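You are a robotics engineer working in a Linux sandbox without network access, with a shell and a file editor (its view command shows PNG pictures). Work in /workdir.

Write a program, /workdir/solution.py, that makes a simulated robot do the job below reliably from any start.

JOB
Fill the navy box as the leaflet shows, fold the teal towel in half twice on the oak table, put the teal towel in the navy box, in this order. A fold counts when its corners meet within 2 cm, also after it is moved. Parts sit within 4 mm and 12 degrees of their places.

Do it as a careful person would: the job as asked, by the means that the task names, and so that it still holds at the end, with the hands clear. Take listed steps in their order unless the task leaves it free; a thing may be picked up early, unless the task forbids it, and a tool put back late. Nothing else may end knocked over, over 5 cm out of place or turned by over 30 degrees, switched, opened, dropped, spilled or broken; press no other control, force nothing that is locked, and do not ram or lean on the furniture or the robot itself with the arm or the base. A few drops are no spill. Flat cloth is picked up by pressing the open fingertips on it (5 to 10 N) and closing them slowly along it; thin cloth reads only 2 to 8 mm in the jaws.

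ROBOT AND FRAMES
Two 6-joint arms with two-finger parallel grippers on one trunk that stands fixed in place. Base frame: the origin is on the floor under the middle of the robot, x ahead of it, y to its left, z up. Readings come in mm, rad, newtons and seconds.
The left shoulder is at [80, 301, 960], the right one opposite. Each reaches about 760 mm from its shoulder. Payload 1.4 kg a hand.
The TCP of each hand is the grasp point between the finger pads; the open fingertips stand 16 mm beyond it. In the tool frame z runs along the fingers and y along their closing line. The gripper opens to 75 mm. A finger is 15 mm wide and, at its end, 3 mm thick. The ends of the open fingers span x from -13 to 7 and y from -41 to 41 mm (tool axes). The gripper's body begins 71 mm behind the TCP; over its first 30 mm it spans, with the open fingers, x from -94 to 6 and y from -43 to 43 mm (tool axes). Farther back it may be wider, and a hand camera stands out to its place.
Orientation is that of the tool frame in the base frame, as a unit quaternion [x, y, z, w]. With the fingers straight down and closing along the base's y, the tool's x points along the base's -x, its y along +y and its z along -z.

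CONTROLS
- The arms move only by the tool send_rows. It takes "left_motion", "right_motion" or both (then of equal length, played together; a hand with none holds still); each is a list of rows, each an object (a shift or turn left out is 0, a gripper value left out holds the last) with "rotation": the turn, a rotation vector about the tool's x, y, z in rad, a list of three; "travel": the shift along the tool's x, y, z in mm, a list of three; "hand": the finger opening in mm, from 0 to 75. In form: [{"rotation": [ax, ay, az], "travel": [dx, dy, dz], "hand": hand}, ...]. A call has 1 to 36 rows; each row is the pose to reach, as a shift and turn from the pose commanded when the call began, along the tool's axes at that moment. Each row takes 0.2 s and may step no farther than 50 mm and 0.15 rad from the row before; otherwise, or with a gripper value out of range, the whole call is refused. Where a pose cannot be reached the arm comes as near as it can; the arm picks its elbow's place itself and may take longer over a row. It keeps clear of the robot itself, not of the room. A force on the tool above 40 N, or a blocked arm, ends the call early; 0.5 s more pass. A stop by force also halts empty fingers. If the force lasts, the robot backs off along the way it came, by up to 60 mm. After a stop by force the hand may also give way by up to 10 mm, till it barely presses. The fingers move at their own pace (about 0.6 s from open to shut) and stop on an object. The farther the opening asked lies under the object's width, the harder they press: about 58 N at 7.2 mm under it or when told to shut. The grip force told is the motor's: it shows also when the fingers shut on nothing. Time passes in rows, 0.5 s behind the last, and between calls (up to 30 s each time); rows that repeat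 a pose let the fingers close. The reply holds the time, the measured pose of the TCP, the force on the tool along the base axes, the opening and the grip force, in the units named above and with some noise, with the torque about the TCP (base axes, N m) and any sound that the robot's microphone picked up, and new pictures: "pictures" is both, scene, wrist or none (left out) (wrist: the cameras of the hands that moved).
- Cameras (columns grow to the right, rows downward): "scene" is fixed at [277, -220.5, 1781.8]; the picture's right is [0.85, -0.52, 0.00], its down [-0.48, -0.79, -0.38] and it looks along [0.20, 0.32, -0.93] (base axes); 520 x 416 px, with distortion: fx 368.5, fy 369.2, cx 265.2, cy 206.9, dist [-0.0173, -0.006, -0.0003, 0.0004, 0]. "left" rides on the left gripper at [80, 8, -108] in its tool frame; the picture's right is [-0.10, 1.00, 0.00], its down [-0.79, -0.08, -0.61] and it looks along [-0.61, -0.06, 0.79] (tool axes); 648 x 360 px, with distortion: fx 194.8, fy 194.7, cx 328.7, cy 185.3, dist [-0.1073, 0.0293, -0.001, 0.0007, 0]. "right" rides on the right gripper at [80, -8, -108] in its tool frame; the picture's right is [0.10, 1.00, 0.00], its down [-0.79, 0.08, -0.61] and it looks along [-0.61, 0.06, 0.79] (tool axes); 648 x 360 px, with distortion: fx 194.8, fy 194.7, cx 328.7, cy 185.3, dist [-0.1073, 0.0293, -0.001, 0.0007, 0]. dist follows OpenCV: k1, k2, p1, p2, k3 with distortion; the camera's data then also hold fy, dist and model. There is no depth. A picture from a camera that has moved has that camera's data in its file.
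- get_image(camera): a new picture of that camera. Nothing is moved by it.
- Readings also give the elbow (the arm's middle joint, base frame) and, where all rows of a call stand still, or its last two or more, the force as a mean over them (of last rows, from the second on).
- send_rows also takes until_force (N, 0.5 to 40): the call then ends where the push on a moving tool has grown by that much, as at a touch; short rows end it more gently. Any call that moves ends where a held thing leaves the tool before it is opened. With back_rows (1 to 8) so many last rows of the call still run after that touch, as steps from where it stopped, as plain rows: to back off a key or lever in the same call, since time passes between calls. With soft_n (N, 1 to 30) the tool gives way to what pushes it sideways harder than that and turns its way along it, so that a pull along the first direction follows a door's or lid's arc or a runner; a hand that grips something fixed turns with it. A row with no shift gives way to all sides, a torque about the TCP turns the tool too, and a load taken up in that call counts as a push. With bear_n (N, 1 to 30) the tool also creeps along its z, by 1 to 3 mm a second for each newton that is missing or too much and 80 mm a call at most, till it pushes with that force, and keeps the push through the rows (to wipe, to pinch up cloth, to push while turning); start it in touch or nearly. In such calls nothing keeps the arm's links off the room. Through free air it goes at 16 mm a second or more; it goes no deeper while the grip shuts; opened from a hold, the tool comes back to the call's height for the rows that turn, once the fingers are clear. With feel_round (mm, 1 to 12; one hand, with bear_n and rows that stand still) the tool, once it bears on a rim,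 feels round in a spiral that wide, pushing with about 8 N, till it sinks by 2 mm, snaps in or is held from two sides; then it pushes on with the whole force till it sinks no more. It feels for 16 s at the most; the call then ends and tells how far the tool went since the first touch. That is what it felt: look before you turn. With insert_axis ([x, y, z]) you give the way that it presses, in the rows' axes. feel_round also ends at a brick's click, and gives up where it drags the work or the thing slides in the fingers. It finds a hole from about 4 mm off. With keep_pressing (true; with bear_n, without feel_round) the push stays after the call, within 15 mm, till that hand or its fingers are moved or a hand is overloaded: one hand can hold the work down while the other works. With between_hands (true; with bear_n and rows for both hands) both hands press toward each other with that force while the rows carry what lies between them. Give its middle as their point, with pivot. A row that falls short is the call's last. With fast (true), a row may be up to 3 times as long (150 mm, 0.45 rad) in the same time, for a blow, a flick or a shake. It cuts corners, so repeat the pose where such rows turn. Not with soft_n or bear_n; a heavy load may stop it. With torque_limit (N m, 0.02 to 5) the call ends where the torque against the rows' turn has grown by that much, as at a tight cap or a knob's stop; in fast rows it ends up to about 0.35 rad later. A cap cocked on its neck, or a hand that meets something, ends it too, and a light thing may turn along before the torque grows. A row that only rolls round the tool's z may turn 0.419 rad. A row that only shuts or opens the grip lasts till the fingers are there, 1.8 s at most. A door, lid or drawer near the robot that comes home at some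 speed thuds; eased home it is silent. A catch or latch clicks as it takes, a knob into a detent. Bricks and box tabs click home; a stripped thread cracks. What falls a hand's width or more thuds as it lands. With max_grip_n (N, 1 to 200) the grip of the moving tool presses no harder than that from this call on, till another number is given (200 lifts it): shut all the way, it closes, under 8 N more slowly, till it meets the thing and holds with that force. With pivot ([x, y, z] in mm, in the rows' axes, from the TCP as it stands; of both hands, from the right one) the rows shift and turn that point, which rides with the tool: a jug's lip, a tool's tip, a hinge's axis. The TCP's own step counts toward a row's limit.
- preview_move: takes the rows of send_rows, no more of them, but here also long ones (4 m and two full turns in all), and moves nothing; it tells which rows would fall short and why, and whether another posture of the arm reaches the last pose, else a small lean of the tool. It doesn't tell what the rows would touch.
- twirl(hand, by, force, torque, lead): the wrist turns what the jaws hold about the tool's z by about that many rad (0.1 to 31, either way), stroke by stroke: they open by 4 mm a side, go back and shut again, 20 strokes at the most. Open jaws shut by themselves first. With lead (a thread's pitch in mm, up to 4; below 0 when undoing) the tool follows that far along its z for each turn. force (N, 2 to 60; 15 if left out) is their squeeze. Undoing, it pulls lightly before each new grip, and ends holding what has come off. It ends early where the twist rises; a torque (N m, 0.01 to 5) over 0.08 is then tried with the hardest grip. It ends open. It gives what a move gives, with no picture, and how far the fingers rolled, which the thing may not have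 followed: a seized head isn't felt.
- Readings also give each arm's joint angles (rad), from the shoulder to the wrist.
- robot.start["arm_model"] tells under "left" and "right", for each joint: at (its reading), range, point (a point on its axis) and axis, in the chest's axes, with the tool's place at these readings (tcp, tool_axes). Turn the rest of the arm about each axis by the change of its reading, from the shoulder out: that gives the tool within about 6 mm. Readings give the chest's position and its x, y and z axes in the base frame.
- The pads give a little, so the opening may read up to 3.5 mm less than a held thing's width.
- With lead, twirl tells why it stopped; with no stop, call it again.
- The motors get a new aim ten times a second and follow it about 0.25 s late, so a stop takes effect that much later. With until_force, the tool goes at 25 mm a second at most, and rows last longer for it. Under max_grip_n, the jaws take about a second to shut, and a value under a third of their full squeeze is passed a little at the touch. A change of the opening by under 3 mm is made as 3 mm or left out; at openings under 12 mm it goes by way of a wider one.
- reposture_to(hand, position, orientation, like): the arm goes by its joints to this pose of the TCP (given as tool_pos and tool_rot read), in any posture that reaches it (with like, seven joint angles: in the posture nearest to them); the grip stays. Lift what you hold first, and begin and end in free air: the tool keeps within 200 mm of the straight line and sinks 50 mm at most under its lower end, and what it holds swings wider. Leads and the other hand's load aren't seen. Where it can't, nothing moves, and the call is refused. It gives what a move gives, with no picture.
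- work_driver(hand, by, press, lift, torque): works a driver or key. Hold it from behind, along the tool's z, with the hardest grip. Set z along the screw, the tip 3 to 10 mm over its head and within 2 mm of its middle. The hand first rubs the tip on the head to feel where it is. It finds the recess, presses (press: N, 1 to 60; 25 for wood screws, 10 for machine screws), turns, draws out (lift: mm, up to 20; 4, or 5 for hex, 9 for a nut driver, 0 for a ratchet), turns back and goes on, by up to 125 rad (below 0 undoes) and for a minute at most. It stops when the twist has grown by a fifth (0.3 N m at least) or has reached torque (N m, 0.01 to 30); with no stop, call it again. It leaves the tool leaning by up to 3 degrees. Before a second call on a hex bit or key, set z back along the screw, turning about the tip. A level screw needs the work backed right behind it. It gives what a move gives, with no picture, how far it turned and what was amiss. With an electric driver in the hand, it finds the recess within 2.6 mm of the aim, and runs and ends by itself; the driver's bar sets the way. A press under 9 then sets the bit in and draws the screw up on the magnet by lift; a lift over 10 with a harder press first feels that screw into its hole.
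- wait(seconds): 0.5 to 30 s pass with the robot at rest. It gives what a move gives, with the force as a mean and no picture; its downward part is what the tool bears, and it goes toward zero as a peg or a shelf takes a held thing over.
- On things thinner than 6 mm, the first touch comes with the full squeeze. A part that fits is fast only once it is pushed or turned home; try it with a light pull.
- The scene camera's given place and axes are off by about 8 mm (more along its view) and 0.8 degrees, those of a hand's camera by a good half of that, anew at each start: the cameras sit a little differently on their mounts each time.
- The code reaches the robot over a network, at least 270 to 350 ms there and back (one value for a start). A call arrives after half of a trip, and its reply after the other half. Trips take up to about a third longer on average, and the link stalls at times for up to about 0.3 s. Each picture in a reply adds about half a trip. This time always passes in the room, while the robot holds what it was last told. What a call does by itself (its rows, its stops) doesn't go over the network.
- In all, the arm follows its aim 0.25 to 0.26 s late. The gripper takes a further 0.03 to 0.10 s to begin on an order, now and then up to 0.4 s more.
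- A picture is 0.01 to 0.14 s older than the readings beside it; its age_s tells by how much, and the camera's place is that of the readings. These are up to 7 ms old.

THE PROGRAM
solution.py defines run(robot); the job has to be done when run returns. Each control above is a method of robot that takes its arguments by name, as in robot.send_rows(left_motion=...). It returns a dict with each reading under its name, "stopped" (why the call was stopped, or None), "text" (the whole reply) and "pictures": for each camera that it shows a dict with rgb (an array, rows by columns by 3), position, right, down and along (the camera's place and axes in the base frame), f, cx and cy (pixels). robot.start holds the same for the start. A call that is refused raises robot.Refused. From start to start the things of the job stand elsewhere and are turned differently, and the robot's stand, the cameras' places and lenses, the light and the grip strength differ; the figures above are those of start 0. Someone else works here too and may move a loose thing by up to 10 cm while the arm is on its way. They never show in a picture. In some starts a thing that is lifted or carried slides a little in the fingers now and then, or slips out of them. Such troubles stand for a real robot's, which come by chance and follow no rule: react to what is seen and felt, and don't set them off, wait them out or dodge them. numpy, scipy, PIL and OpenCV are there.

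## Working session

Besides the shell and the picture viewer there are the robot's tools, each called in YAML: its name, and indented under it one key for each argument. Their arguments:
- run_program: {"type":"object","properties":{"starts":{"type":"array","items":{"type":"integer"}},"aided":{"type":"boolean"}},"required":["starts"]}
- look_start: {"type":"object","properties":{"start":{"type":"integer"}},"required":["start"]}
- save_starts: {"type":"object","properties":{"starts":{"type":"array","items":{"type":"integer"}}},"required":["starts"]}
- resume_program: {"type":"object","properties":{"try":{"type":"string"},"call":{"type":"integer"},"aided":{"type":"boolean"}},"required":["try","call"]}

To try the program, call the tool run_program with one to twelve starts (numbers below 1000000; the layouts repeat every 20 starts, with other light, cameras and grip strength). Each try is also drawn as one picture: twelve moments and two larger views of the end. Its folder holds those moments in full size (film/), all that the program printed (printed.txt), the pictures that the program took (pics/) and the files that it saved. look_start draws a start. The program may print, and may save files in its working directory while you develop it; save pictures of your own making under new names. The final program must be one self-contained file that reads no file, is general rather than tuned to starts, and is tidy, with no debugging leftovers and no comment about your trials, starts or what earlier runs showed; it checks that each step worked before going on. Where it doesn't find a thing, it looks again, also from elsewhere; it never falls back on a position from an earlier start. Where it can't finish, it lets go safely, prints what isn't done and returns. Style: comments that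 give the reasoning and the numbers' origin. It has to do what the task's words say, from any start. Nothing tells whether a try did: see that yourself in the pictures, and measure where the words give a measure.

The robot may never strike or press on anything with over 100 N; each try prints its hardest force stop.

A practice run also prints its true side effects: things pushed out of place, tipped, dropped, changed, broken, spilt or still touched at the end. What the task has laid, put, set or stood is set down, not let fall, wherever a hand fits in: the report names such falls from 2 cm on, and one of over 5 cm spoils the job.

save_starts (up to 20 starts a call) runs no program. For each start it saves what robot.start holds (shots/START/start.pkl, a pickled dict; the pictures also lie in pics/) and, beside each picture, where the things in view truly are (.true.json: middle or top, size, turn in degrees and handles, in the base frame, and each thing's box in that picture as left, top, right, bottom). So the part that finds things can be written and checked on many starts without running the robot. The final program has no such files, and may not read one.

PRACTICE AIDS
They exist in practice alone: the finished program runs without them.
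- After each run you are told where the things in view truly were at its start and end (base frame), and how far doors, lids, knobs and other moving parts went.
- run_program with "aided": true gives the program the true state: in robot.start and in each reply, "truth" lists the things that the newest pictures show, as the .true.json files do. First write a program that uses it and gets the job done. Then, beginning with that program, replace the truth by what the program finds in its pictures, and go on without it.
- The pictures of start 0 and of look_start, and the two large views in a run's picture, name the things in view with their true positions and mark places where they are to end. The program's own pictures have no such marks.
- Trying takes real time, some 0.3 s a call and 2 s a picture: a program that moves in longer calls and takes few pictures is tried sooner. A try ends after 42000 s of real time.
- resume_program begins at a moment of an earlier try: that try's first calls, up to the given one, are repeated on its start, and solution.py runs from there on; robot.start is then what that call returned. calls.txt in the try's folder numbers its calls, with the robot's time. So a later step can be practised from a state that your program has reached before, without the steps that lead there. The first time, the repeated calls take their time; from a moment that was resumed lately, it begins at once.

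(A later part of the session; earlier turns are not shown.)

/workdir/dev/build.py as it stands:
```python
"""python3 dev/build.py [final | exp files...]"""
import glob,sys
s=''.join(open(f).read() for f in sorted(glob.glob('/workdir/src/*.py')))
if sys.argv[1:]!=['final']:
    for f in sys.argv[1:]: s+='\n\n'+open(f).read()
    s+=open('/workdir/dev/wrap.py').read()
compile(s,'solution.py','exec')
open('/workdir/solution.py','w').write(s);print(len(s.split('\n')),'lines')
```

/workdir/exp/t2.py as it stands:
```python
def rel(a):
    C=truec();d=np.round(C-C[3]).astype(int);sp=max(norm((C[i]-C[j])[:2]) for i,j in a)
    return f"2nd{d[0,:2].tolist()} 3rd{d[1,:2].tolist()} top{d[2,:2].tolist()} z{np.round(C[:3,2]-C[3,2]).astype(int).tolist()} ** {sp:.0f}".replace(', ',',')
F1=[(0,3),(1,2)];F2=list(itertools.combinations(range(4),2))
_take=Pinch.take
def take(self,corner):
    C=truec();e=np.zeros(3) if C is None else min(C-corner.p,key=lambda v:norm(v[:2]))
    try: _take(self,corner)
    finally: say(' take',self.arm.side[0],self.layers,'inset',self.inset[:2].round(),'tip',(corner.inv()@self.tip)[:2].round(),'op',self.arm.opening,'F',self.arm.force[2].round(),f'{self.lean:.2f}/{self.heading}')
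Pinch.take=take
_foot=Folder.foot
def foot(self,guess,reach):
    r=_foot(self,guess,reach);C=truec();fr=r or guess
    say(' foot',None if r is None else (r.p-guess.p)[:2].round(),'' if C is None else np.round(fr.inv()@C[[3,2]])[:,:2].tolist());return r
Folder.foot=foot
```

run_program:
  starts: [62,70,40,42,64,68,69,41,49,53,57,67]
  aided: true

```text
start 62: the program ran to its end; ended at 240 s after 124 calls; force stops 0; side effects: none; picture: runs/082_start62/film.png
truly, at the start (base frame, mm): white gift ball middle [267.0, 434.0, 761.0], turned -61.0 degrees; yellow gift ball middle [591.0, 507.0, 761.0], turned -176.0 degrees; pink gift ball middle [339.0, 548.0, 761.0], turned 150.0 degrees; orange golf tee middle [350.0, 321.0, 781.0], turned -92.0 degrees; orange golf tee middle [386.0, 322.0, 781.0], turned -92.0 degrees; orange golf tee middle [422.0, 320.0, 781.0], turned -92.0 degrees; orange golf tee middle [458.0, 319.0, 781.0], turned -92.0 degrees; silver pitch repairer middle [506.0, 317.0, 782.0], turned -92.0 degrees; red ball marker middle [556.0, 315.0, 766.0], turned -92.0 degrees; teal towel middle [381.0, 89.0, 743.0], its own corners [[245.0, 292.0, 743.0], [230.0, -88.0, 743.0], [508.0, -109.0, 743.0], [523.0, 271.0, 745.0]], 100% lying open; oak table top [540.0, 50.0, 740.0], turned -90.0 degrees; navy box top [461.0, -285.0, 746.0], turned -90.0 degrees; navy box middle [400.0, -285.0, 757.0], turned -90.0 degrees; wooden stock block middle [458.0, 356.0, 751.0], turned -92.0 degrees
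truly, at the end (base frame, mm): white gift ball middle [267.0, 434.0, 761.0], turned -61.0 degrees; yellow gift ball middle [387.0, 488.0, 773.0], turned -156.0 degrees; pink gift ball middle [339.0, 557.0, 761.0], turned 158.0 degrees; orange golf tee middle [347.0, 422.0, 781.0], turned -93.0 degrees; orange golf tee middle [383.0, 420.0, 781.0], turned -110.0 degrees; orange golf tee middle [419.0, 416.0, 781.0], turned -96.0 degrees; orange golf tee middle [455.0, 413.0, 781.0], turned -95.0 degrees; silver pitch repairer middle [503.0, 407.0, 782.0], turned -94.0 degrees; red ball marker middle [556.0, 401.0, 766.0], turned -95.0 degrees; teal towel middle [364.0, 246.0, 753.0], its own corners [[294.0, 339.0, 745.0], [297.0, 331.0, 763.0], [295.0, 327.0, 768.0], [293.0, 328.0, 743.0]], 27% lying open; oak table top [540.0, 50.0, 740.0], turned -90.0 degrees; navy box top [461.0, -285.0, 746.0], turned -90.0 degrees; wooden stock block middle [459.0, 449.0, 751.0], turned -95.0 degrees; navy box middle [400.0, -285.0, 757.0], turned -90.0 degrees

start 70: the program ran to its end; ended at 236 s after 125 calls; force stops 0; side effects: none; picture: runs/082_start70/film.png
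truly, at the start (base frame, mm): white gift ball middle [520.0, 449.0, 761.0], turned -154.0 degrees; yellow gift ball middle [711.0, 340.0, 761.0], turned -168.0 degrees; pink gift ball middle [628.0, 257.0, 761.0], turned -13.0 degrees; orange golf tee middle [351.0, 289.0, 781.0], turned -92.0 degrees; orange golf tee middle [387.0, 290.0, 781.0], turned -92.0 degrees; orange golf tee middle [423.0, 288.0, 781.0], turned -92.0 degrees; orange golf tee middle [459.0, 287.0, 781.0], turned -92.0 degrees; silver pitch repairer middle [506.0, 285.0, 782.0], turned -92.0 degrees; red ball marker middle [557.0, 283.0, 766.0], turned -92.0 degrees; teal towel middle [558.0, 37.0, 743.0], its own corners [[421.0, 239.0, 743.0], [409.0, -141.0, 743.0], [686.0, -160.0, 743.0], [699.0, 220.0, 745.0]], 100% lying open; oak table top [640.0, 0.0, 740.0], turned -90.0 degrees; navy box top [561.0, -335.0, 746.0], turned -90.0 degrees; wooden stock block middle [458.0, 324.0, 751.0], turned -92.0 degrees; navy box middle [500.0, -335.0, 757.0], turned -90.0 degrees
truly, at the end (base frame, mm): white gift ball middle [384.0, 499.0, 773.0], turned 158.0 degrees; yellow gift ball middle [711.0, 340.0, 761.0], turned -168.0 degrees; pink gift ball middle [628.0, 257.0, 761.0], turned -13.0 degrees; orange golf tee middle [351.0, 432.0, 781.0], turned -91.0 degrees; orange golf tee middle [387.0, 430.0, 781.0], turned -92.0 degrees; orange golf tee middle [423.0, 429.0, 781.0], turned -92.0 degrees; orange golf tee middle [459.0, 428.0, 781.0], turned -93.0 degrees; silver pitch repairer middle [504.0, 425.0, 782.0], turned -92.0 degrees; red ball marker middle [556.0, 424.0, 766.0], turned -92.0 degrees; teal towel middle [408.0, 238.0, 754.0], its own corners [[338.0, 327.0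, 749.0], [346.0, 327.0, 762.0], [345.0, 317.0, 764.0], [340.0, 320.0, 743.0]], 27% lying open; oak table top [640.0, 0.0, 740.0], turned -90.0 degrees; navy box top [561.0, -335.0, 746.0], turned -90.0 degrees; wooden stock block middle [458.0, 464.0, 751.0], turned -92.0 degrees; navy box middle [500.0, -335.0, 757.0], turned -90.0 degrees

start 40: the program ran to its end; ended at 261 s after 138 calls; force stops 0; side effects: none; picture: runs/082_start40/film.png
truly, at the start (base frame, mm): white gift ball middle [735.0, 385.0, 761.0], turned 12.0 degrees; yellow gift ball middle [394.0, 487.0, 761.0], turned -163.0 degrees; pink gift ball middle [489.0, 522.0, 761.0], turned -95.0 degrees; orange golf tee middle [384.0, 335.0, 781.0], turned -91.0 degrees; orange golf tee middle [419.0, 336.0, 781.0], turned -91.0 degrees; orange golf tee middle [455.0, 335.0, 781.0], turned -91.0 degrees; orange golf tee middle [491.0, 335.0, 781.0], turned -91.0 degrees; silver pitch repairer middle [539.0, 333.0, 782.0], turned -91.0 degrees; red ball marker middle [589.0, 333.0, 766.0], turned -91.0 degrees; teal towel middle [502.0, 53.0, 743.0], its own corners [[360.0, 252.0, 743.0], [357.0, -129.0, 743.0], [635.0, -141.0, 743.0], [638.0, 240.0, 745.0]], 100% lying open; oak table top [690.0, 50.0, 740.0], turned -90.0 degrees; navy box top [611.0, -285.0, 746.0], turned -90.0 degrees; wooden stock block middle [491.0, 372.0, 751.0], turned -91.0 degrees; navy box middle [550.0, -285.0, 757.0], turned -90.0 degrees
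truly, at the end (base frame, mm): white gift ball middle [735.0, 385.0, 761.0], turned 12.0 degrees; yellow gift ball middle [581.0, 494.0, 773.0], turned -149.0 degrees; pink gift ball middle [421.0, 498.0, 773.0], turned -78.0 degrees; orange golf tee middle [388.0, 427.0, 781.0], turned -90.0 degrees; orange golf tee middle [424.0, 427.0, 781.0], turned -91.0 degrees; orange golf tee middle [459.0, 426.0, 781.0], turned -91.0 degrees; orange golf tee middle [494.0, 425.0, 781.0], turned -91.0 degrees; silver pitch repairer middle [544.0, 425.0, 782.0], turned -92.0 degrees; red ball marker middle [595.0, 424.0, 766.0], turned -91.0 degrees; teal towel middle [459.0, 243.0, 755.0], its own corners [[396.0, 336.0, 748.0], [399.0, 332.0, 763.0], [404.0, 325.0, 765.0], [398.0, 328.0, 743.0]], 26% lying open; oak table top [690.0, 50.0, 740.0], turned -90.0 degrees; navy box top [611.0, -285.0, 746.0], turned -90.0 degrees; wooden stock block middle [495.0, 463.0, 751.0], turned -92.0 degrees; navy box middle [550.0, -285.0, 757.0], turned -90.0 degrees

start 42: the program ran to its end; ended at 243 s after 125 calls; force stops 0; side effects: none; picture: runs/082_start42/film.png
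truly, at the start (base frame, mm): white gift ball middle [267.0, 434.0, 761.0], turned -61.0 degrees; yellow gift ball middle [591.0, 507.0, 761.0], turned -176.0 degrees; pink gift ball middle [339.0, 548.0, 761.0], turned 150.0 degrees; orange golf tee middle [350.0, 321.0, 781.0], turned -92.0 degrees; orange golf tee middle [386.0, 322.0, 781.0], turned -92.0 degrees; orange golf tee middle [422.0, 320.0, 781.0], turned -92.0 degrees; orange golf tee middle [458.0, 319.0, 781.0], turned -92.0 degrees; silver pitch repairer middle [506.0, 317.0, 782.0], turned -92.0 degrees; red ball marker middle [556.0, 315.0, 766.0], turned -92.0 degrees; teal towel middle [381.0, 89.0, 743.0], its own corners [[245.0, 292.0, 743.0], [230.0, -88.0, 743.0], [508.0, -109.0, 743.0], [523.0, 271.0, 745.0]], 100% lying open; oak table top [540.0, 50.0, 740.0], turned -90.0 degrees; navy box top [461.0, -285.0, 746.0], turned -90.0 degrees; navy box middle [400.0, -285.0, 757.0], turned -90.0 degrees; wooden stock block middle [458.0, 356.0, 751.0], turned -92.0 degrees
truly, at the end (base frame, mm): white gift ball middle [267.0, 434.0, 761.0], turned -61.0 degrees; yellow gift ball middle [387.0, 499.0, 773.0], turned -158.0 degrees; pink gift ball middle [339.0, 573.0, 761.0], turned 178.0 degrees; orange golf tee middle [348.0, 435.0, 781.0], turned -97.0 degrees; orange golf tee middle [384.0, 431.0, 781.0], turned -97.0 degrees; orange golf tee middle [420.0, 426.0, 781.0], turned -93.0 degrees; orange golf tee middle [455.0, 422.0, 781.0], turned -97.0 degrees; teal towel middle [383.0, 255.0, 753.0], its own corners [[316.0, 350.0, 743.0], [315.0, 338.0, 761.0], [316.0, 338.0, 767.0], [314.0, 340.0, 743.0]], 28% lying open; oak table top [540.0, 50.0, 740.0], turned -90.0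 degrees; navy box top [461.0, -285.0, 746.0], turned -90.0 degrees; wooden stock block middle [457.0, 458.0, 751.0], turned -97.0 degrees; navy box middle [400.0, -285.0, 757.0], turned -90.0 degrees

start 64: the program ran to its end; ended at 272 s after 149 calls; force stops 0; side effects: none; picture: runs/082_start64/film.png
truly, at the start (base frame, mm): white gift ball middle [363.0, 558.0, 761.0], turned 81.0 degrees; yellow gift ball middle [232.0, 397.0, 761.0], turned -93.0 degrees; pink gift ball middle [465.0, 548.0, 761.0], turned 68.0 degrees; orange golf tee middle [297.0, 391.0, 781.0], turned -98.0 degrees; orange golf tee middle [332.0, 387.0, 781.0], turned -98.0 degrees; orange golf tee middle [368.0, 383.0, 781.0], turned -98.0 degrees; orange golf tee middle [403.0, 378.0, 781.0], turned -98.0 degrees; silver pitch repairer middle [451.0, 370.0, 782.0], turned -98.0 degrees; red ball marker middle [500.0, 364.0, 766.0], turned -98.0 degrees; teal towel middle [363.0, 115.0, 743.0], its own corners [[207.0, 303.0, 743.0], [231.0, -76.0, 743.0], [510.0, -69.0, 743.0], [485.0, 311.0, 745.0]], 100% lying open; oak table top [540.0, 100.0, 740.0], turned -90.0 degrees; navy box top [461.0, -235.0, 746.0], turned -90.0 degrees; wooden stock block middle [407.0, 414.0, 751.0], turned -98.0 degrees; navy box middle [400.0, -235.0, 757.0], turned -90.0 degrees; leaflet middle [702.0, 101.0, 873.0], turned -86.0 degrees
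truly, at the end (base frame, mm): white gift ball middle [499.0, 522.0, 773.0], turned 78.0 degrees; yellow gift ball middle [232.0, 397.0, 761.0], turned -93.0 degrees; pink gift ball middle [339.0, 529.0, 773.0], turned 86.0 degrees; orange golf tee middle [305.0, 463.0, 781.0], turned -94.0 degrees; orange golf tee middle [341.0, 461.0, 781.0], turned -92.0 degrees; orange golf tee middle [377.0, 459.0, 781.0], turned -93.0 degrees; orange golf tee middle [413.0, 458.0, 781.0], turned -93.0 degrees; silver pitch repairer middle [461.0, 453.0, 782.0], turned -93.0 degrees; red ball marker middle [510.0, 452.0, 766.0], turned -93.0 degrees; teal towel middle [443.0, 272.0, 752.0], its own corners [[398.0, 380.0, 747.0], [396.0, 373.0, 761.0], [398.0, 368.0, 767.0], [392.0, 372.0, 743.0]], 28% lying open; oak table top [540.0, 100.0, 740.0], turned -90.0 degrees; navy box top [461.0, -235.0, 746.0], turned -90.0 degrees; wooden stock block middle [412.0, 493.0, 751.0], turned -93.0 degrees; leaflet middle [702.0, 101.0, 873.0], turned -86.0 degrees; navy box middle [400.0, -235.0, 757.0], turned -90.0 degrees

start 68: the program ran to its end; ended at 204 s after 109 calls; force stops 0; side effects: none; picture: runs/082_start68/film.png
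truly, at the start (base frame, mm): white gift ball middle [649.0, 503.0, 761.0], turned -113.0 degrees; yellow gift ball middle [612.0, 366.0, 761.0], turned -71.0 degrees; pink gift ball middle [415.0, 590.0, 761.0], turned 15.0 degrees; orange golf tee middle [315.0, 341.0, 781.0], turned -90.0 degrees; orange golf tee middle [350.0, 342.0, 781.0], turned -90.0 degrees; orange golf tee middle [386.0, 342.0, 781.0], turned -90.0 degrees; orange golf tee middle [422.0, 342.0, 781.0], turned -90.0 degrees; silver pitch repairer middle [470.0, 341.0, 782.0], turned -90.0 degrees; red ball marker middle [520.0, 341.0, 766.0], turned -90.0 degrees; teal towel middle [506.0, 89.0, 743.0], its own corners [[352.0, 279.0, 743.0], [372.0, -101.0, 743.0], [651.0, -96.0, 743.0], [630.0, 284.0, 745.0]], 100% lying open; oak table top [590.0, 50.0, 740.0], turned -90.0 degrees; navy box top [511.0, -285.0, 746.0], turned -90.0 degrees; navy box middle [450.0, -285.0, 757.0], turned -90.0 degrees; wooden stock block middle [421.0, 379.0, 751.0], turned -90.0 degrees
truly, at the end (base frame, mm): white gift ball middle [649.0, 503.0, 761.0], turned -113.0 degrees; yellow gift ball middle [612.0, 366.0, 761.0], turned -71.0 degrees; pink gift ball middle [415.0, 590.0, 761.0], turned 15.0 degrees; orange golf tee middle [312.0, 423.0, 781.0], turned -96.0 degrees; orange golf tee middle [348.0, 420.0, 781.0], turned -100.0 degrees; orange golf tee middle [384.0, 417.0, 781.0], turned -96.0 degrees; orange golf tee middle [420.0, 415.0, 781.0], turned -95.0 degrees; silver pitch repairer middle [467.0, 410.0, 782.0], turned -94.0 degrees; red ball marker middle [520.0, 404.0, 766.0], turned -94.0 degrees; teal towel middle [367.0, 243.0, 754.0], its own corners [[299.0, 336.0,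 748.0], [315.0, 346.0, 762.0], [314.0, 328.0, 766.0], [300.0, 330.0, 743.0]], 27% lying open; oak table top [590.0, 50.0, 740.0], turned -90.0 degrees; navy box top [511.0, -285.0, 746.0], turned -90.0 degrees; wooden stock block middle [423.0, 450.0, 751.0], turned -94.0 degrees; navy box middle [450.0, -285.0, 757.0], turned -90.0 degrees

start 69: the program ran to its end; ended at 220 s after 110 calls; force stops 0; side effects: none; picture: runs/082_start69/film.png
truly, at the start (base frame, mm): white gift ball middle [271.0, 455.0, 761.0], turned -138.0 degrees; yellow gift ball middle [720.0, 427.0, 761.0], turned 55.0 degrees; pink gift ball middle [629.0, 578.0, 761.0], turned 149.0 degrees; orange golf tee middle [325.0, 369.0, 781.0], turned -88.0 degrees; orange golf tee middle [360.0, 371.0, 781.0], turned -88.0 degrees; orange golf tee middle [396.0, 373.0, 781.0], turned -88.0 degrees; orange golf tee middle [432.0, 374.0, 781.0], turned -88.0 degrees; silver pitch repairer middle [480.0, 375.0, 782.0], turned -88.0 degrees; red ball marker middle [530.0, 377.0, 766.0], turned -88.0 degrees; teal towel middle [406.0, 129.0, 743.0], its own corners [[248.0, 315.0, 743.0], [277.0, -64.0, 743.0], [555.0, -53.0, 743.0], [526.0, 326.0, 745.0]], 100% lying open; oak table top [590.0, 100.0, 740.0], turned -90.0 degrees; navy box top [511.0, -235.0, 746.0], turned -90.0 degrees; navy box middle [450.0, -235.0, 757.0], turned -90.0 degrees; wooden stock block middle [429.0, 411.0, 751.0], turned -88.0 degrees
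truly, at the end (base frame, mm): white gift ball middle [271.0, 455.0, 761.0], turned -138.0 degrees; yellow gift ball middle [720.0, 427.0, 761.0], turned 55.0 degrees; pink gift ball middle [629.0, 578.0, 761.0], turned 149.0 degrees; orange golf tee middle [321.0, 421.0, 781.0], turned -91.0 degrees; orange golf tee middle [355.0, 426.0, 781.0], turned -92.0 degrees; orange golf tee middle [391.0, 427.0, 781.0], turned -88.0 degrees; orange golf tee middle [427.0, 428.0, 781.0], turned -89.0 degrees; silver pitch repairer middle [474.0, 429.0, 782.0], turned -88.0 degrees; teal towel middle [360.0, 240.0, 752.0], its own corners [[288.0, 334.0, 747.0], [299.0, 332.0, 762.0], [300.0, 323.0, 769.0], [289.0, 326.0, 743.0]], 28% lying open; oak table top [590.0, 100.0, 740.0], turned -90.0 degrees; navy box top [511.0, -235.0, 746.0], turned -90.0 degrees; wooden stock block middle [426.0, 464.0, 751.0], turned -88.0 degrees; navy box middle [450.0, -235.0, 757.0], turned -90.0 degrees

start 41: the program ran to its end; ended at 243 s after 127 calls; force stops 0; side effects: none; picture: runs/082_start41/film.png
truly, at the start (base frame, mm): white gift ball middle [305.0, 432.0, 761.0], turned 110.0 degrees; yellow gift ball middle [629.0, 479.0, 761.0], turned 8.0 degrees; pink gift ball middle [480.0, 465.0, 773.0], turned -180.0 degrees; orange golf tee middle [369.0, 395.0, 781.0], turned -90.0 degrees; orange golf tee middle [404.0, 396.0, 781.0], turned -90.0 degrees; orange golf tee middle [440.0, 396.0, 781.0], turned -90.0 degrees; orange golf tee middle [476.0, 396.0, 781.0], turned -90.0 degrees; silver pitch repairer middle [524.0, 395.0, 782.0], turned -90.0 degrees; red ball marker middle [574.0, 395.0, 766.0], turned -90.0 degrees; teal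 towel middle [525.0, 139.0, 743.0], its own corners [[379.0, 335.0, 743.0], [383.0, -45.0, 743.0], [662.0, -53.0, 743.0], [658.0, 328.0, 745.0]], 100% lying open; oak table top [640.0, 100.0, 740.0], turned -90.0 degrees; navy box top [561.0, -235.0, 746.0], turned -90.0 degrees; navy box middle [500.0, -235.0, 757.0], turned -90.0 degrees; wooden stock block middle [475.0, 432.0, 751.0], turned -90.0 degrees
truly, at the end (base frame, mm): white gift ball middle [305.0, 432.0, 761.0], turned 110.0 degrees; yellow gift ball middle [639.0, 483.0, 761.0], turned -64.0 degrees; pink gift ball middle [411.0, 520.0, 773.0], turned 152.0 degrees; orange golf tee middle [382.0, 448.0, 781.0], turned -99.0 degrees; orange golf tee middle [417.0, 448.0, 781.0], turned -93.0 degrees; orange golf tee middle [453.0, 449.0, 781.0], turned -92.0 degrees; orange golf tee middle [489.0, 452.0, 781.0], turned -92.0 degrees; silver pitch repairer middle [537.0, 451.0, 782.0], turned -90.0 degrees; red ball marker middle [588.0, 450.0, 766.0], turned -90.0 degrees; teal towel middle [392.0, 235.0, 752.0], its own corners [[331.0, 330.0, 754.0], [334.0, 325.0, 760.0], [326.0, 317.0, 761.0], [315.0, 318.0, 743.0]], 29% lying open; oak table top [640.0, 100.0, 740.0], turned -90.0 degrees; navy box top [561.0, -235.0, 746.0], turned -90.0 degrees; wooden stock block middle [487.0, 488.0, 751.0], turned -90.0 degrees; navy box middle [500.0, -235.0, 757.0], turned -90.0 degrees

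start 49: the program ran to its end; ended at 221 s after 117 calls; force stops 0; side effects: none; picture: runs/082_start49/film.png
truly, at the start (base frame, mm): white gift ball middle [271.0, 455.0, 761.0], turned -138.0 degrees; yellow gift ball middle [720.0, 427.0, 761.0], turned 55.0 degrees; pink gift ball middle [629.0, 578.0, 761.0], turned 149.0 degrees; orange golf tee middle [325.0, 369.0, 781.0], turned -88.0 degrees; orange golf tee middle [360.0, 371.0, 781.0], turned -88.0 degrees; orange golf tee middle [396.0, 373.0, 781.0], turned -88.0 degrees; orange golf tee middle [432.0, 374.0, 781.0], turned -88.0 degrees; silver pitch repairer middle [480.0, 375.0, 782.0], turned -88.0 degrees; red ball marker middle [530.0, 377.0, 766.0], turned -88.0 degrees; teal towel middle [406.0, 129.0, 743.0], its own corners [[248.0, 315.0, 743.0], [277.0, -64.0, 743.0], [555.0, -53.0, 743.0], [526.0, 326.0, 745.0]], 100% lying open; oak table top [590.0, 100.0, 740.0], turned -90.0 degrees; navy box top [511.0, -235.0, 746.0], turned -90.0 degrees; navy box middle [450.0, -235.0, 757.0], turned -90.0 degrees; wooden stock block middle [429.0, 411.0, 751.0], turned -88.0 degrees
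truly, at the end (base frame, mm): white gift ball middle [271.0, 455.0, 761.0], turned -138.0 degrees; yellow gift ball middle [720.0, 427.0, 761.0], turned 55.0 degrees; pink gift ball middle [629.0, 578.0, 761.0], turned 149.0 degrees; orange golf tee middle [326.0, 427.0, 781.0], turned -87.0 degrees; orange golf tee middle [359.0, 429.0, 781.0], turned -89.0 degrees; orange golf tee middle [395.0, 430.0, 781.0], turned -88.0 degrees; orange golf tee middle [432.0, 431.0, 781.0], turned -89.0 degrees; silver pitch repairer middle [479.0, 432.0, 782.0], turned -88.0 degrees; red ball marker middle [532.0, 432.0, 766.0], turned -88.0 degrees; teal towel middle [354.0, 238.0, 754.0], its own corners [[279.0, 326.0, 747.0], [281.0, 326.0, 765.0], [292.0, 271.0, 799.0], [279.0, 318.0, 743.0]], 27% lying open; oak table top [590.0, 100.0, 740.0], turned -90.0 degrees; navy box top [511.0, -235.0, 746.0], turned -90.0 degrees; wooden stock block middle [430.0, 467.0, 751.0], turned -88.0 degrees; navy box middle [450.0, -235.0, 757.0], turned -90.0 degrees

start 53: the program ran to its end; ended at 240 s after 122 calls; force stops 0; side effects: none; picture: runs/082_start53/film.png
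truly, at the start (base frame, mm): white gift ball middle [630.0, 428.0, 761.0], turned -135.0 degrees; yellow gift ball middle [341.0, 489.0, 761.0], turned 105.0 degrees; pink gift ball middle [379.0, 405.0, 773.0], turned -93.0 degrees; orange golf tee middle [344.0, 337.0, 781.0], turned -93.0 degrees; orange golf tee middle [379.0, 336.0, 781.0], turned -93.0 degrees; orange golf tee middle [415.0, 334.0, 781.0], turned -93.0 degrees; orange golf tee middle [451.0, 332.0, 781.0], turned -93.0 degrees; silver pitch repairer middle [499.0, 329.0, 782.0], turned -93.0 degrees; red ball marker middle [549.0, 326.0, 766.0], turned -93.0 degrees; teal towel middle [563.0, 71.0, 743.0], its own corners [[404.0, 256.0, 743.0], [435.0, -123.0, 743.0], [713.0, -110.0, 743.0], [682.0, 269.0, 745.0]], 100% lying open; oak table top [640.0, 50.0, 740.0], turned -90.0 degrees; navy box top [561.0, -285.0, 746.0], turned -90.0 degrees; navy box middle [500.0, -285.0, 757.0], turned -90.0 degrees; wooden stock block middle [452.0, 369.0, 751.0], turned -93.0 degrees
truly, at the end (base frame, mm): white gift ball middle [630.0, 428.0, 761.0], turned -135.0 degrees; yellow gift ball middle [540.0, 516.0, 773.0], turned 155.0 degrees; pink gift ball middle [381.0, 528.0, 773.0], turned -94.0 degrees; orange golf tee middle [345.0, 458.0, 781.0], turned -88.0 degrees; orange golf tee middle [380.0, 456.0, 781.0], turned -93.0 degrees; orange golf tee middle [416.0, 453.0, 781.0], turned -94.0 degrees; orange golf tee middle [452.0, 451.0, 781.0], turned -93.0 degrees; silver pitch repairer middle [501.0, 449.0, 782.0], turned -94.0 degrees; red ball marker middle [549.0, 444.0, 766.0], turned -94.0 degrees; teal towel middle [416.0, 268.0, 753.0], its own corners [[345.0, 362.0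, 746.0], [357.0, 363.0, 754.0], [358.0, 355.0, 764.0], [351.0, 352.0, 743.0]], 28% lying open; oak table top [640.0, 50.0, 740.0], turned -90.0 degrees; navy box top [561.0, -285.0, 746.0], turned -90.0 degrees; wooden stock block middle [453.0, 490.0, 751.0], turned -94.0 degrees; navy box middle [500.0, -285.0, 757.0], turned -90.0 degrees

start 57: the program ran to its end; ended at 270 s after 142 calls; force stops 0; side effects: none; picture: runs/082_start57/film.png
truly, at the start (base frame, mm): white gift ball middle [366.0, 292.0, 761.0], turned -100.0 degrees; yellow gift ball middle [589.0, 487.0, 761.0], turned 61.0 degrees; pink gift ball middle [456.0, 527.0, 761.0], turned -142.0 degrees; orange golf tee middle [443.0, 314.0, 781.0], turned -85.0 degrees; orange golf tee middle [478.0, 318.0, 781.0], turned -85.0 degrees; orange golf tee middle [514.0, 321.0, 781.0], turned -85.0 degrees; orange golf tee middle [550.0, 324.0, 781.0], turned -85.0 degrees; silver pitch repairer middle [597.0, 327.0, 782.0], turned -85.0 degrees; red ball marker middle [647.0, 331.0, 766.0], turned -85.0 degrees; teal towel middle [576.0, 66.0, 743.0], its own corners [[437.0, 267.0, 743.0], [428.0, -114.0, 743.0], [706.0, -130.0, 743.0], [715.0, 251.0, 745.0]], 100% lying open; oak table top [690.0, 50.0, 740.0], turned -90.0 degrees; navy box top [611.0, -285.0, 746.0], turned -90.0 degrees; navy box middle [550.0, -285.0, 757.0], turned -90.0 degrees; wooden stock block middle [545.0, 360.0, 751.0], turned -85.0 degrees
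truly, at the end (base frame, mm): white gift ball middle [366.0, 292.0, 761.0], turned -100.0 degrees; yellow gift ball middle [631.0, 509.0, 773.0], turned 1.0 degrees; pink gift ball middle [471.0, 499.0, 773.0], turned -111.0 degrees; orange golf tee middle [442.0, 429.0, 781.0], turned -81.0 degrees; orange golf tee middle [478.0, 431.0, 781.0], turned -87.0 degrees; orange golf tee middle [514.0, 432.0, 781.0], turned -84.0 degrees; orange golf tee middle [550.0, 435.0, 781.0], turned -85.0 degrees; silver pitch repairer middle [596.0, 436.0, 782.0], turned -87.0 degrees; teal towel middle [471.0, 253.0, 753.0], its own corners [[415.0, 343.0, 747.0], [412.0, 350.0, 759.0], [405.0, 339.0, 759.0], [412.0, 334.0, 743.0]], 29% lying open; oak table top [690.0, 50.0, 740.0], turned -90.0 degrees; navy box top [611.0, -285.0, 746.0], turned -90.0 degrees; wooden stock block middle [548.0, 471.0, 751.0], turned -87.0 degrees; navy box middle [550.0, -285.0, 757.0], turned -90.0 degrees

start 67: the program ran to its end; ended at 258 s after 130 calls; force stops 0; side effects: none; picture: runs/082_start67/film.png
truly, at the start (base frame, mm): white gift ball middle [679.0, 73.0, 761.0], turned -90.0 degrees; yellow gift ball middle [656.0, -32.0, 761.0], turned 56.0 degrees; pink gift ball middle [440.0, 84.0, 761.0], turned -15.0 degrees; orange golf tee middle [280.0, -72.0, 781.0], turned -88.0 degrees; orange golf tee middle [315.0, -70.0, 781.0], turned -88.0 degrees; orange golf tee middle [351.0, -68.0, 781.0], turned -88.0 degrees; orange golf tee middle [387.0, -67.0, 781.0], turned -88.0 degrees; silver pitch repairer middle [435.0, -66.0, 782.0], turned -88.0 degrees; red ball marker middle [485.0, -63.0, 766.0], turned -88.0 degrees; teal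 towel middle [434.0, -338.0, 743.0], its own corners [[302.0, -132.0, 743.0], [281.0, -513.0, 743.0], [559.0, -538.0, 743.0], [579.0, -158.0, 745.0]], 100% lying open; oak table top [590.0, -350.0, 740.0], turned -90.0 degrees; navy box top [511.0, -685.0, 746.0], turned -90.0 degrees; navy box middle [450.0, -685.0, 757.0], turned -90.0 degrees; wooden stock block middle [384.0, -30.0, 751.0], turned -88.0 degrees
truly, at the end (base frame, mm): white gift ball middle [679.0, 73.0, 761.0], turned -90.0 degrees; yellow gift ball middle [656.0, -32.0, 761.0], turned 56.0 degrees; pink gift ball middle [308.0, 49.0, 773.0], turned -51.0 degrees; orange golf tee middle [280.0, -21.0, 781.0], turned -87.0 degrees; orange golf tee middle [315.0, -19.0, 781.0], turned -88.0 degrees; orange golf tee middle [352.0, -19.0, 781.0], turned -88.0 degrees; orange golf tee middle [388.0, -20.0, 781.0], turned -88.0 degrees; silver pitch repairer middle [435.0, -16.0, 782.0], turned -88.0 degrees; red ball marker middle [486.0, -16.0, 766.0], turned -88.0 degrees; teal towel middle [365.0, -208.0, 754.0], its own corners [[297.0, -112.0, 748.0], [301.0, -114.0, 765.0], [305.0, -184.0, 790.0], [298.0, -122.0, 743.0]], 28% lying open; oak table top [590.0, -350.0, 740.0], turned -90.0 degrees; navy box top [511.0, -685.0, 746.0], turned -90.0 degrees; wooden stock block middle [384.0, 19.0, 751.0], turned -88.0 degrees
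```

```bash
cd /workdir && python3 dev/pinch2.py 082 | sort; grep -h "STAGE 1" runs/082*/out.txt | sed 's/.*STAGE 1//;s/3rd.*z\[/z[/' | tr '\n' ' '
```

```text
82_40 0 op7.0 R12 b48 z7.5/2.0 Fi1.8 Fo5.4 sk-9 ze8 3rd[1,4] top[6,-3]
82_41 0 op6.8 R15 b64 z8.3/2.7 Fi3.7 Fo3.9 sk-14 ze9 3rd[19,7] top[11,-1]
82_42 0 op7.0 R15 b52 z10.8/5.2 Fi1.9 Fo5.9 sk-6 ze13 3rd[1,-2] top[2,-2]
82_49 0 op8.9 R11 b70 z9.4/3.6 Fi1.5 Fo6.5 sk-11 ze9 3rd[2,8] top[13,-47]
82_53 0 op9.7 R14 b69 z7.0/1.2 Fi1.6 Fo5.3 sk-10 ze6 3rd[6,11] top[7,3]
82_57 0 op7.4 R12 b59 z7.9/3.0 Fi1.4 Fo6.0 sk-8 ze6 3rd[0,16] top[-7,5]
82_62 0 op7.4 R15 b53 z8.5/2.9 Fi1.5 Fo6.1 sk-12 ze7 3rd[4,3] top[2,-1]
82_64 0 op7.4 R12 b45 z7.9/2.2 Fi2.0 Fo3.1 sk-11 ze7 3rd[4,1] top[6,-4]
82_67 0 op8.7 R14 b69 z7.2/1.4 Fi2.6 Fo4.5 sk-8 ze7 3rd[3,8] top[7,-62]
82_68 0 op8.8 R13 b49 z10.2/4.3 Fi2.1 Fo6.4 sk-13 ze10 3rd[15,16] top[14,-2]
82_69 0 op8.9 R12 b61 z9.6/4.3 Fi1.4 Fo6.2 sk-11 ze8 3rd[10,6] top[11,-3]
82_70 0 op7.0 R12 b55 z8.9/3.3 Fi0.5 Fo7.0 sk-11 ze9 3rd[6,7] top[5,-3]
 [138. 183.] 2nd[-2,8] z[5,20,22] ** 14  [152. 178.] 2nd[16,12] z[11,17,18] ** 20  [137. 182.] 2nd[2,10] z[0,18,24] ** 12  [142. 187.] 2nd[0,8] z[4,22,56] ** 57  [148. 182.] 2nd[-6,10] z[3,11,21] ** 15  [142. 188.] 2nd[3,9] z[4,16,16] ** 16  [137. 182.] 2nd[1,11] z[2,20,25] ** 12  [142. 186.] 2nd[6,8] z[4,18,24] ** 12  [138. 187.] 2nd[-1,10] z[5,22,47] ** 72  [148. 189.] 2nd[-1,6] z[5,19,23] ** 22  [148. 182.] 2nd[-1,8] z[4,19,26] ** 16  [132. 188.] 2nd[-2,7] z[6,19,21] ** 12 
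```

```bash
cd /workdir && ls && wc -l src/* && cat exp/p.py && cat dev/t.sh dev/b.sh dev/tw.sh
```

```text
dev
exp
pics
runs
shots
solution.py
src
src_071
src_flip
src_ridge
start0
view
    14 src/00_head.py
   160 src/10_geometry.py
   255 src/20_view.py
    78 src/25_things.py
   203 src/30_survey.py
   128 src/35_find.py
   254 src/40_rig.py
   236 src/50_bench.py
   138 src/60_balls.py
   272 src/65_parts.py
   168 src/70_block.py
   187 src/75_cloth.py
   256 src/80_towel.py
    34 src/90_run.py
  2383 total
import os
def body(f):
    k=int(os.getcwd().split('start')[-1].split('/')[0])
    _i=Pinch.__init__
    def init(s,*a):
        _i(s,*a)
        if s.layers==2: s.step=5.5
    Pinch.WAYS[2]=((62.,52.,8.,.42),(75.,66.,8.,.42))[k%2]
    Pinch.__init__=init;Folder.SHORT=-10.0
    for k in range(2): stage(f,k)
cd /workdir && python3 dev/build.py exp/t0.py exp/t2.py exp/t1.py exp/p.py
cd /workdir && python3 dev/build.py exp/t0.py exp/t2.py exp/trace.py exp/full.py $@
for d in /workdir/runs/$1*; do echo ${d##*/}; grep -h "take [lr] [24]\|NOTE\|STAGE\|LOST\|  ! \|Error" $d/out.txt | grep -v "towel \[2[789]" | sed 's/^\[\([0-9]*\) [0-9]*\]/\1/;s/NOTE towel//;s/  */ /g;s/\. /,/g;s/\.\]/]/g;s/take //;s/STAGE . //;s/inset //' | cut -c1-130 | tr '\n' '|'; echo; done
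```

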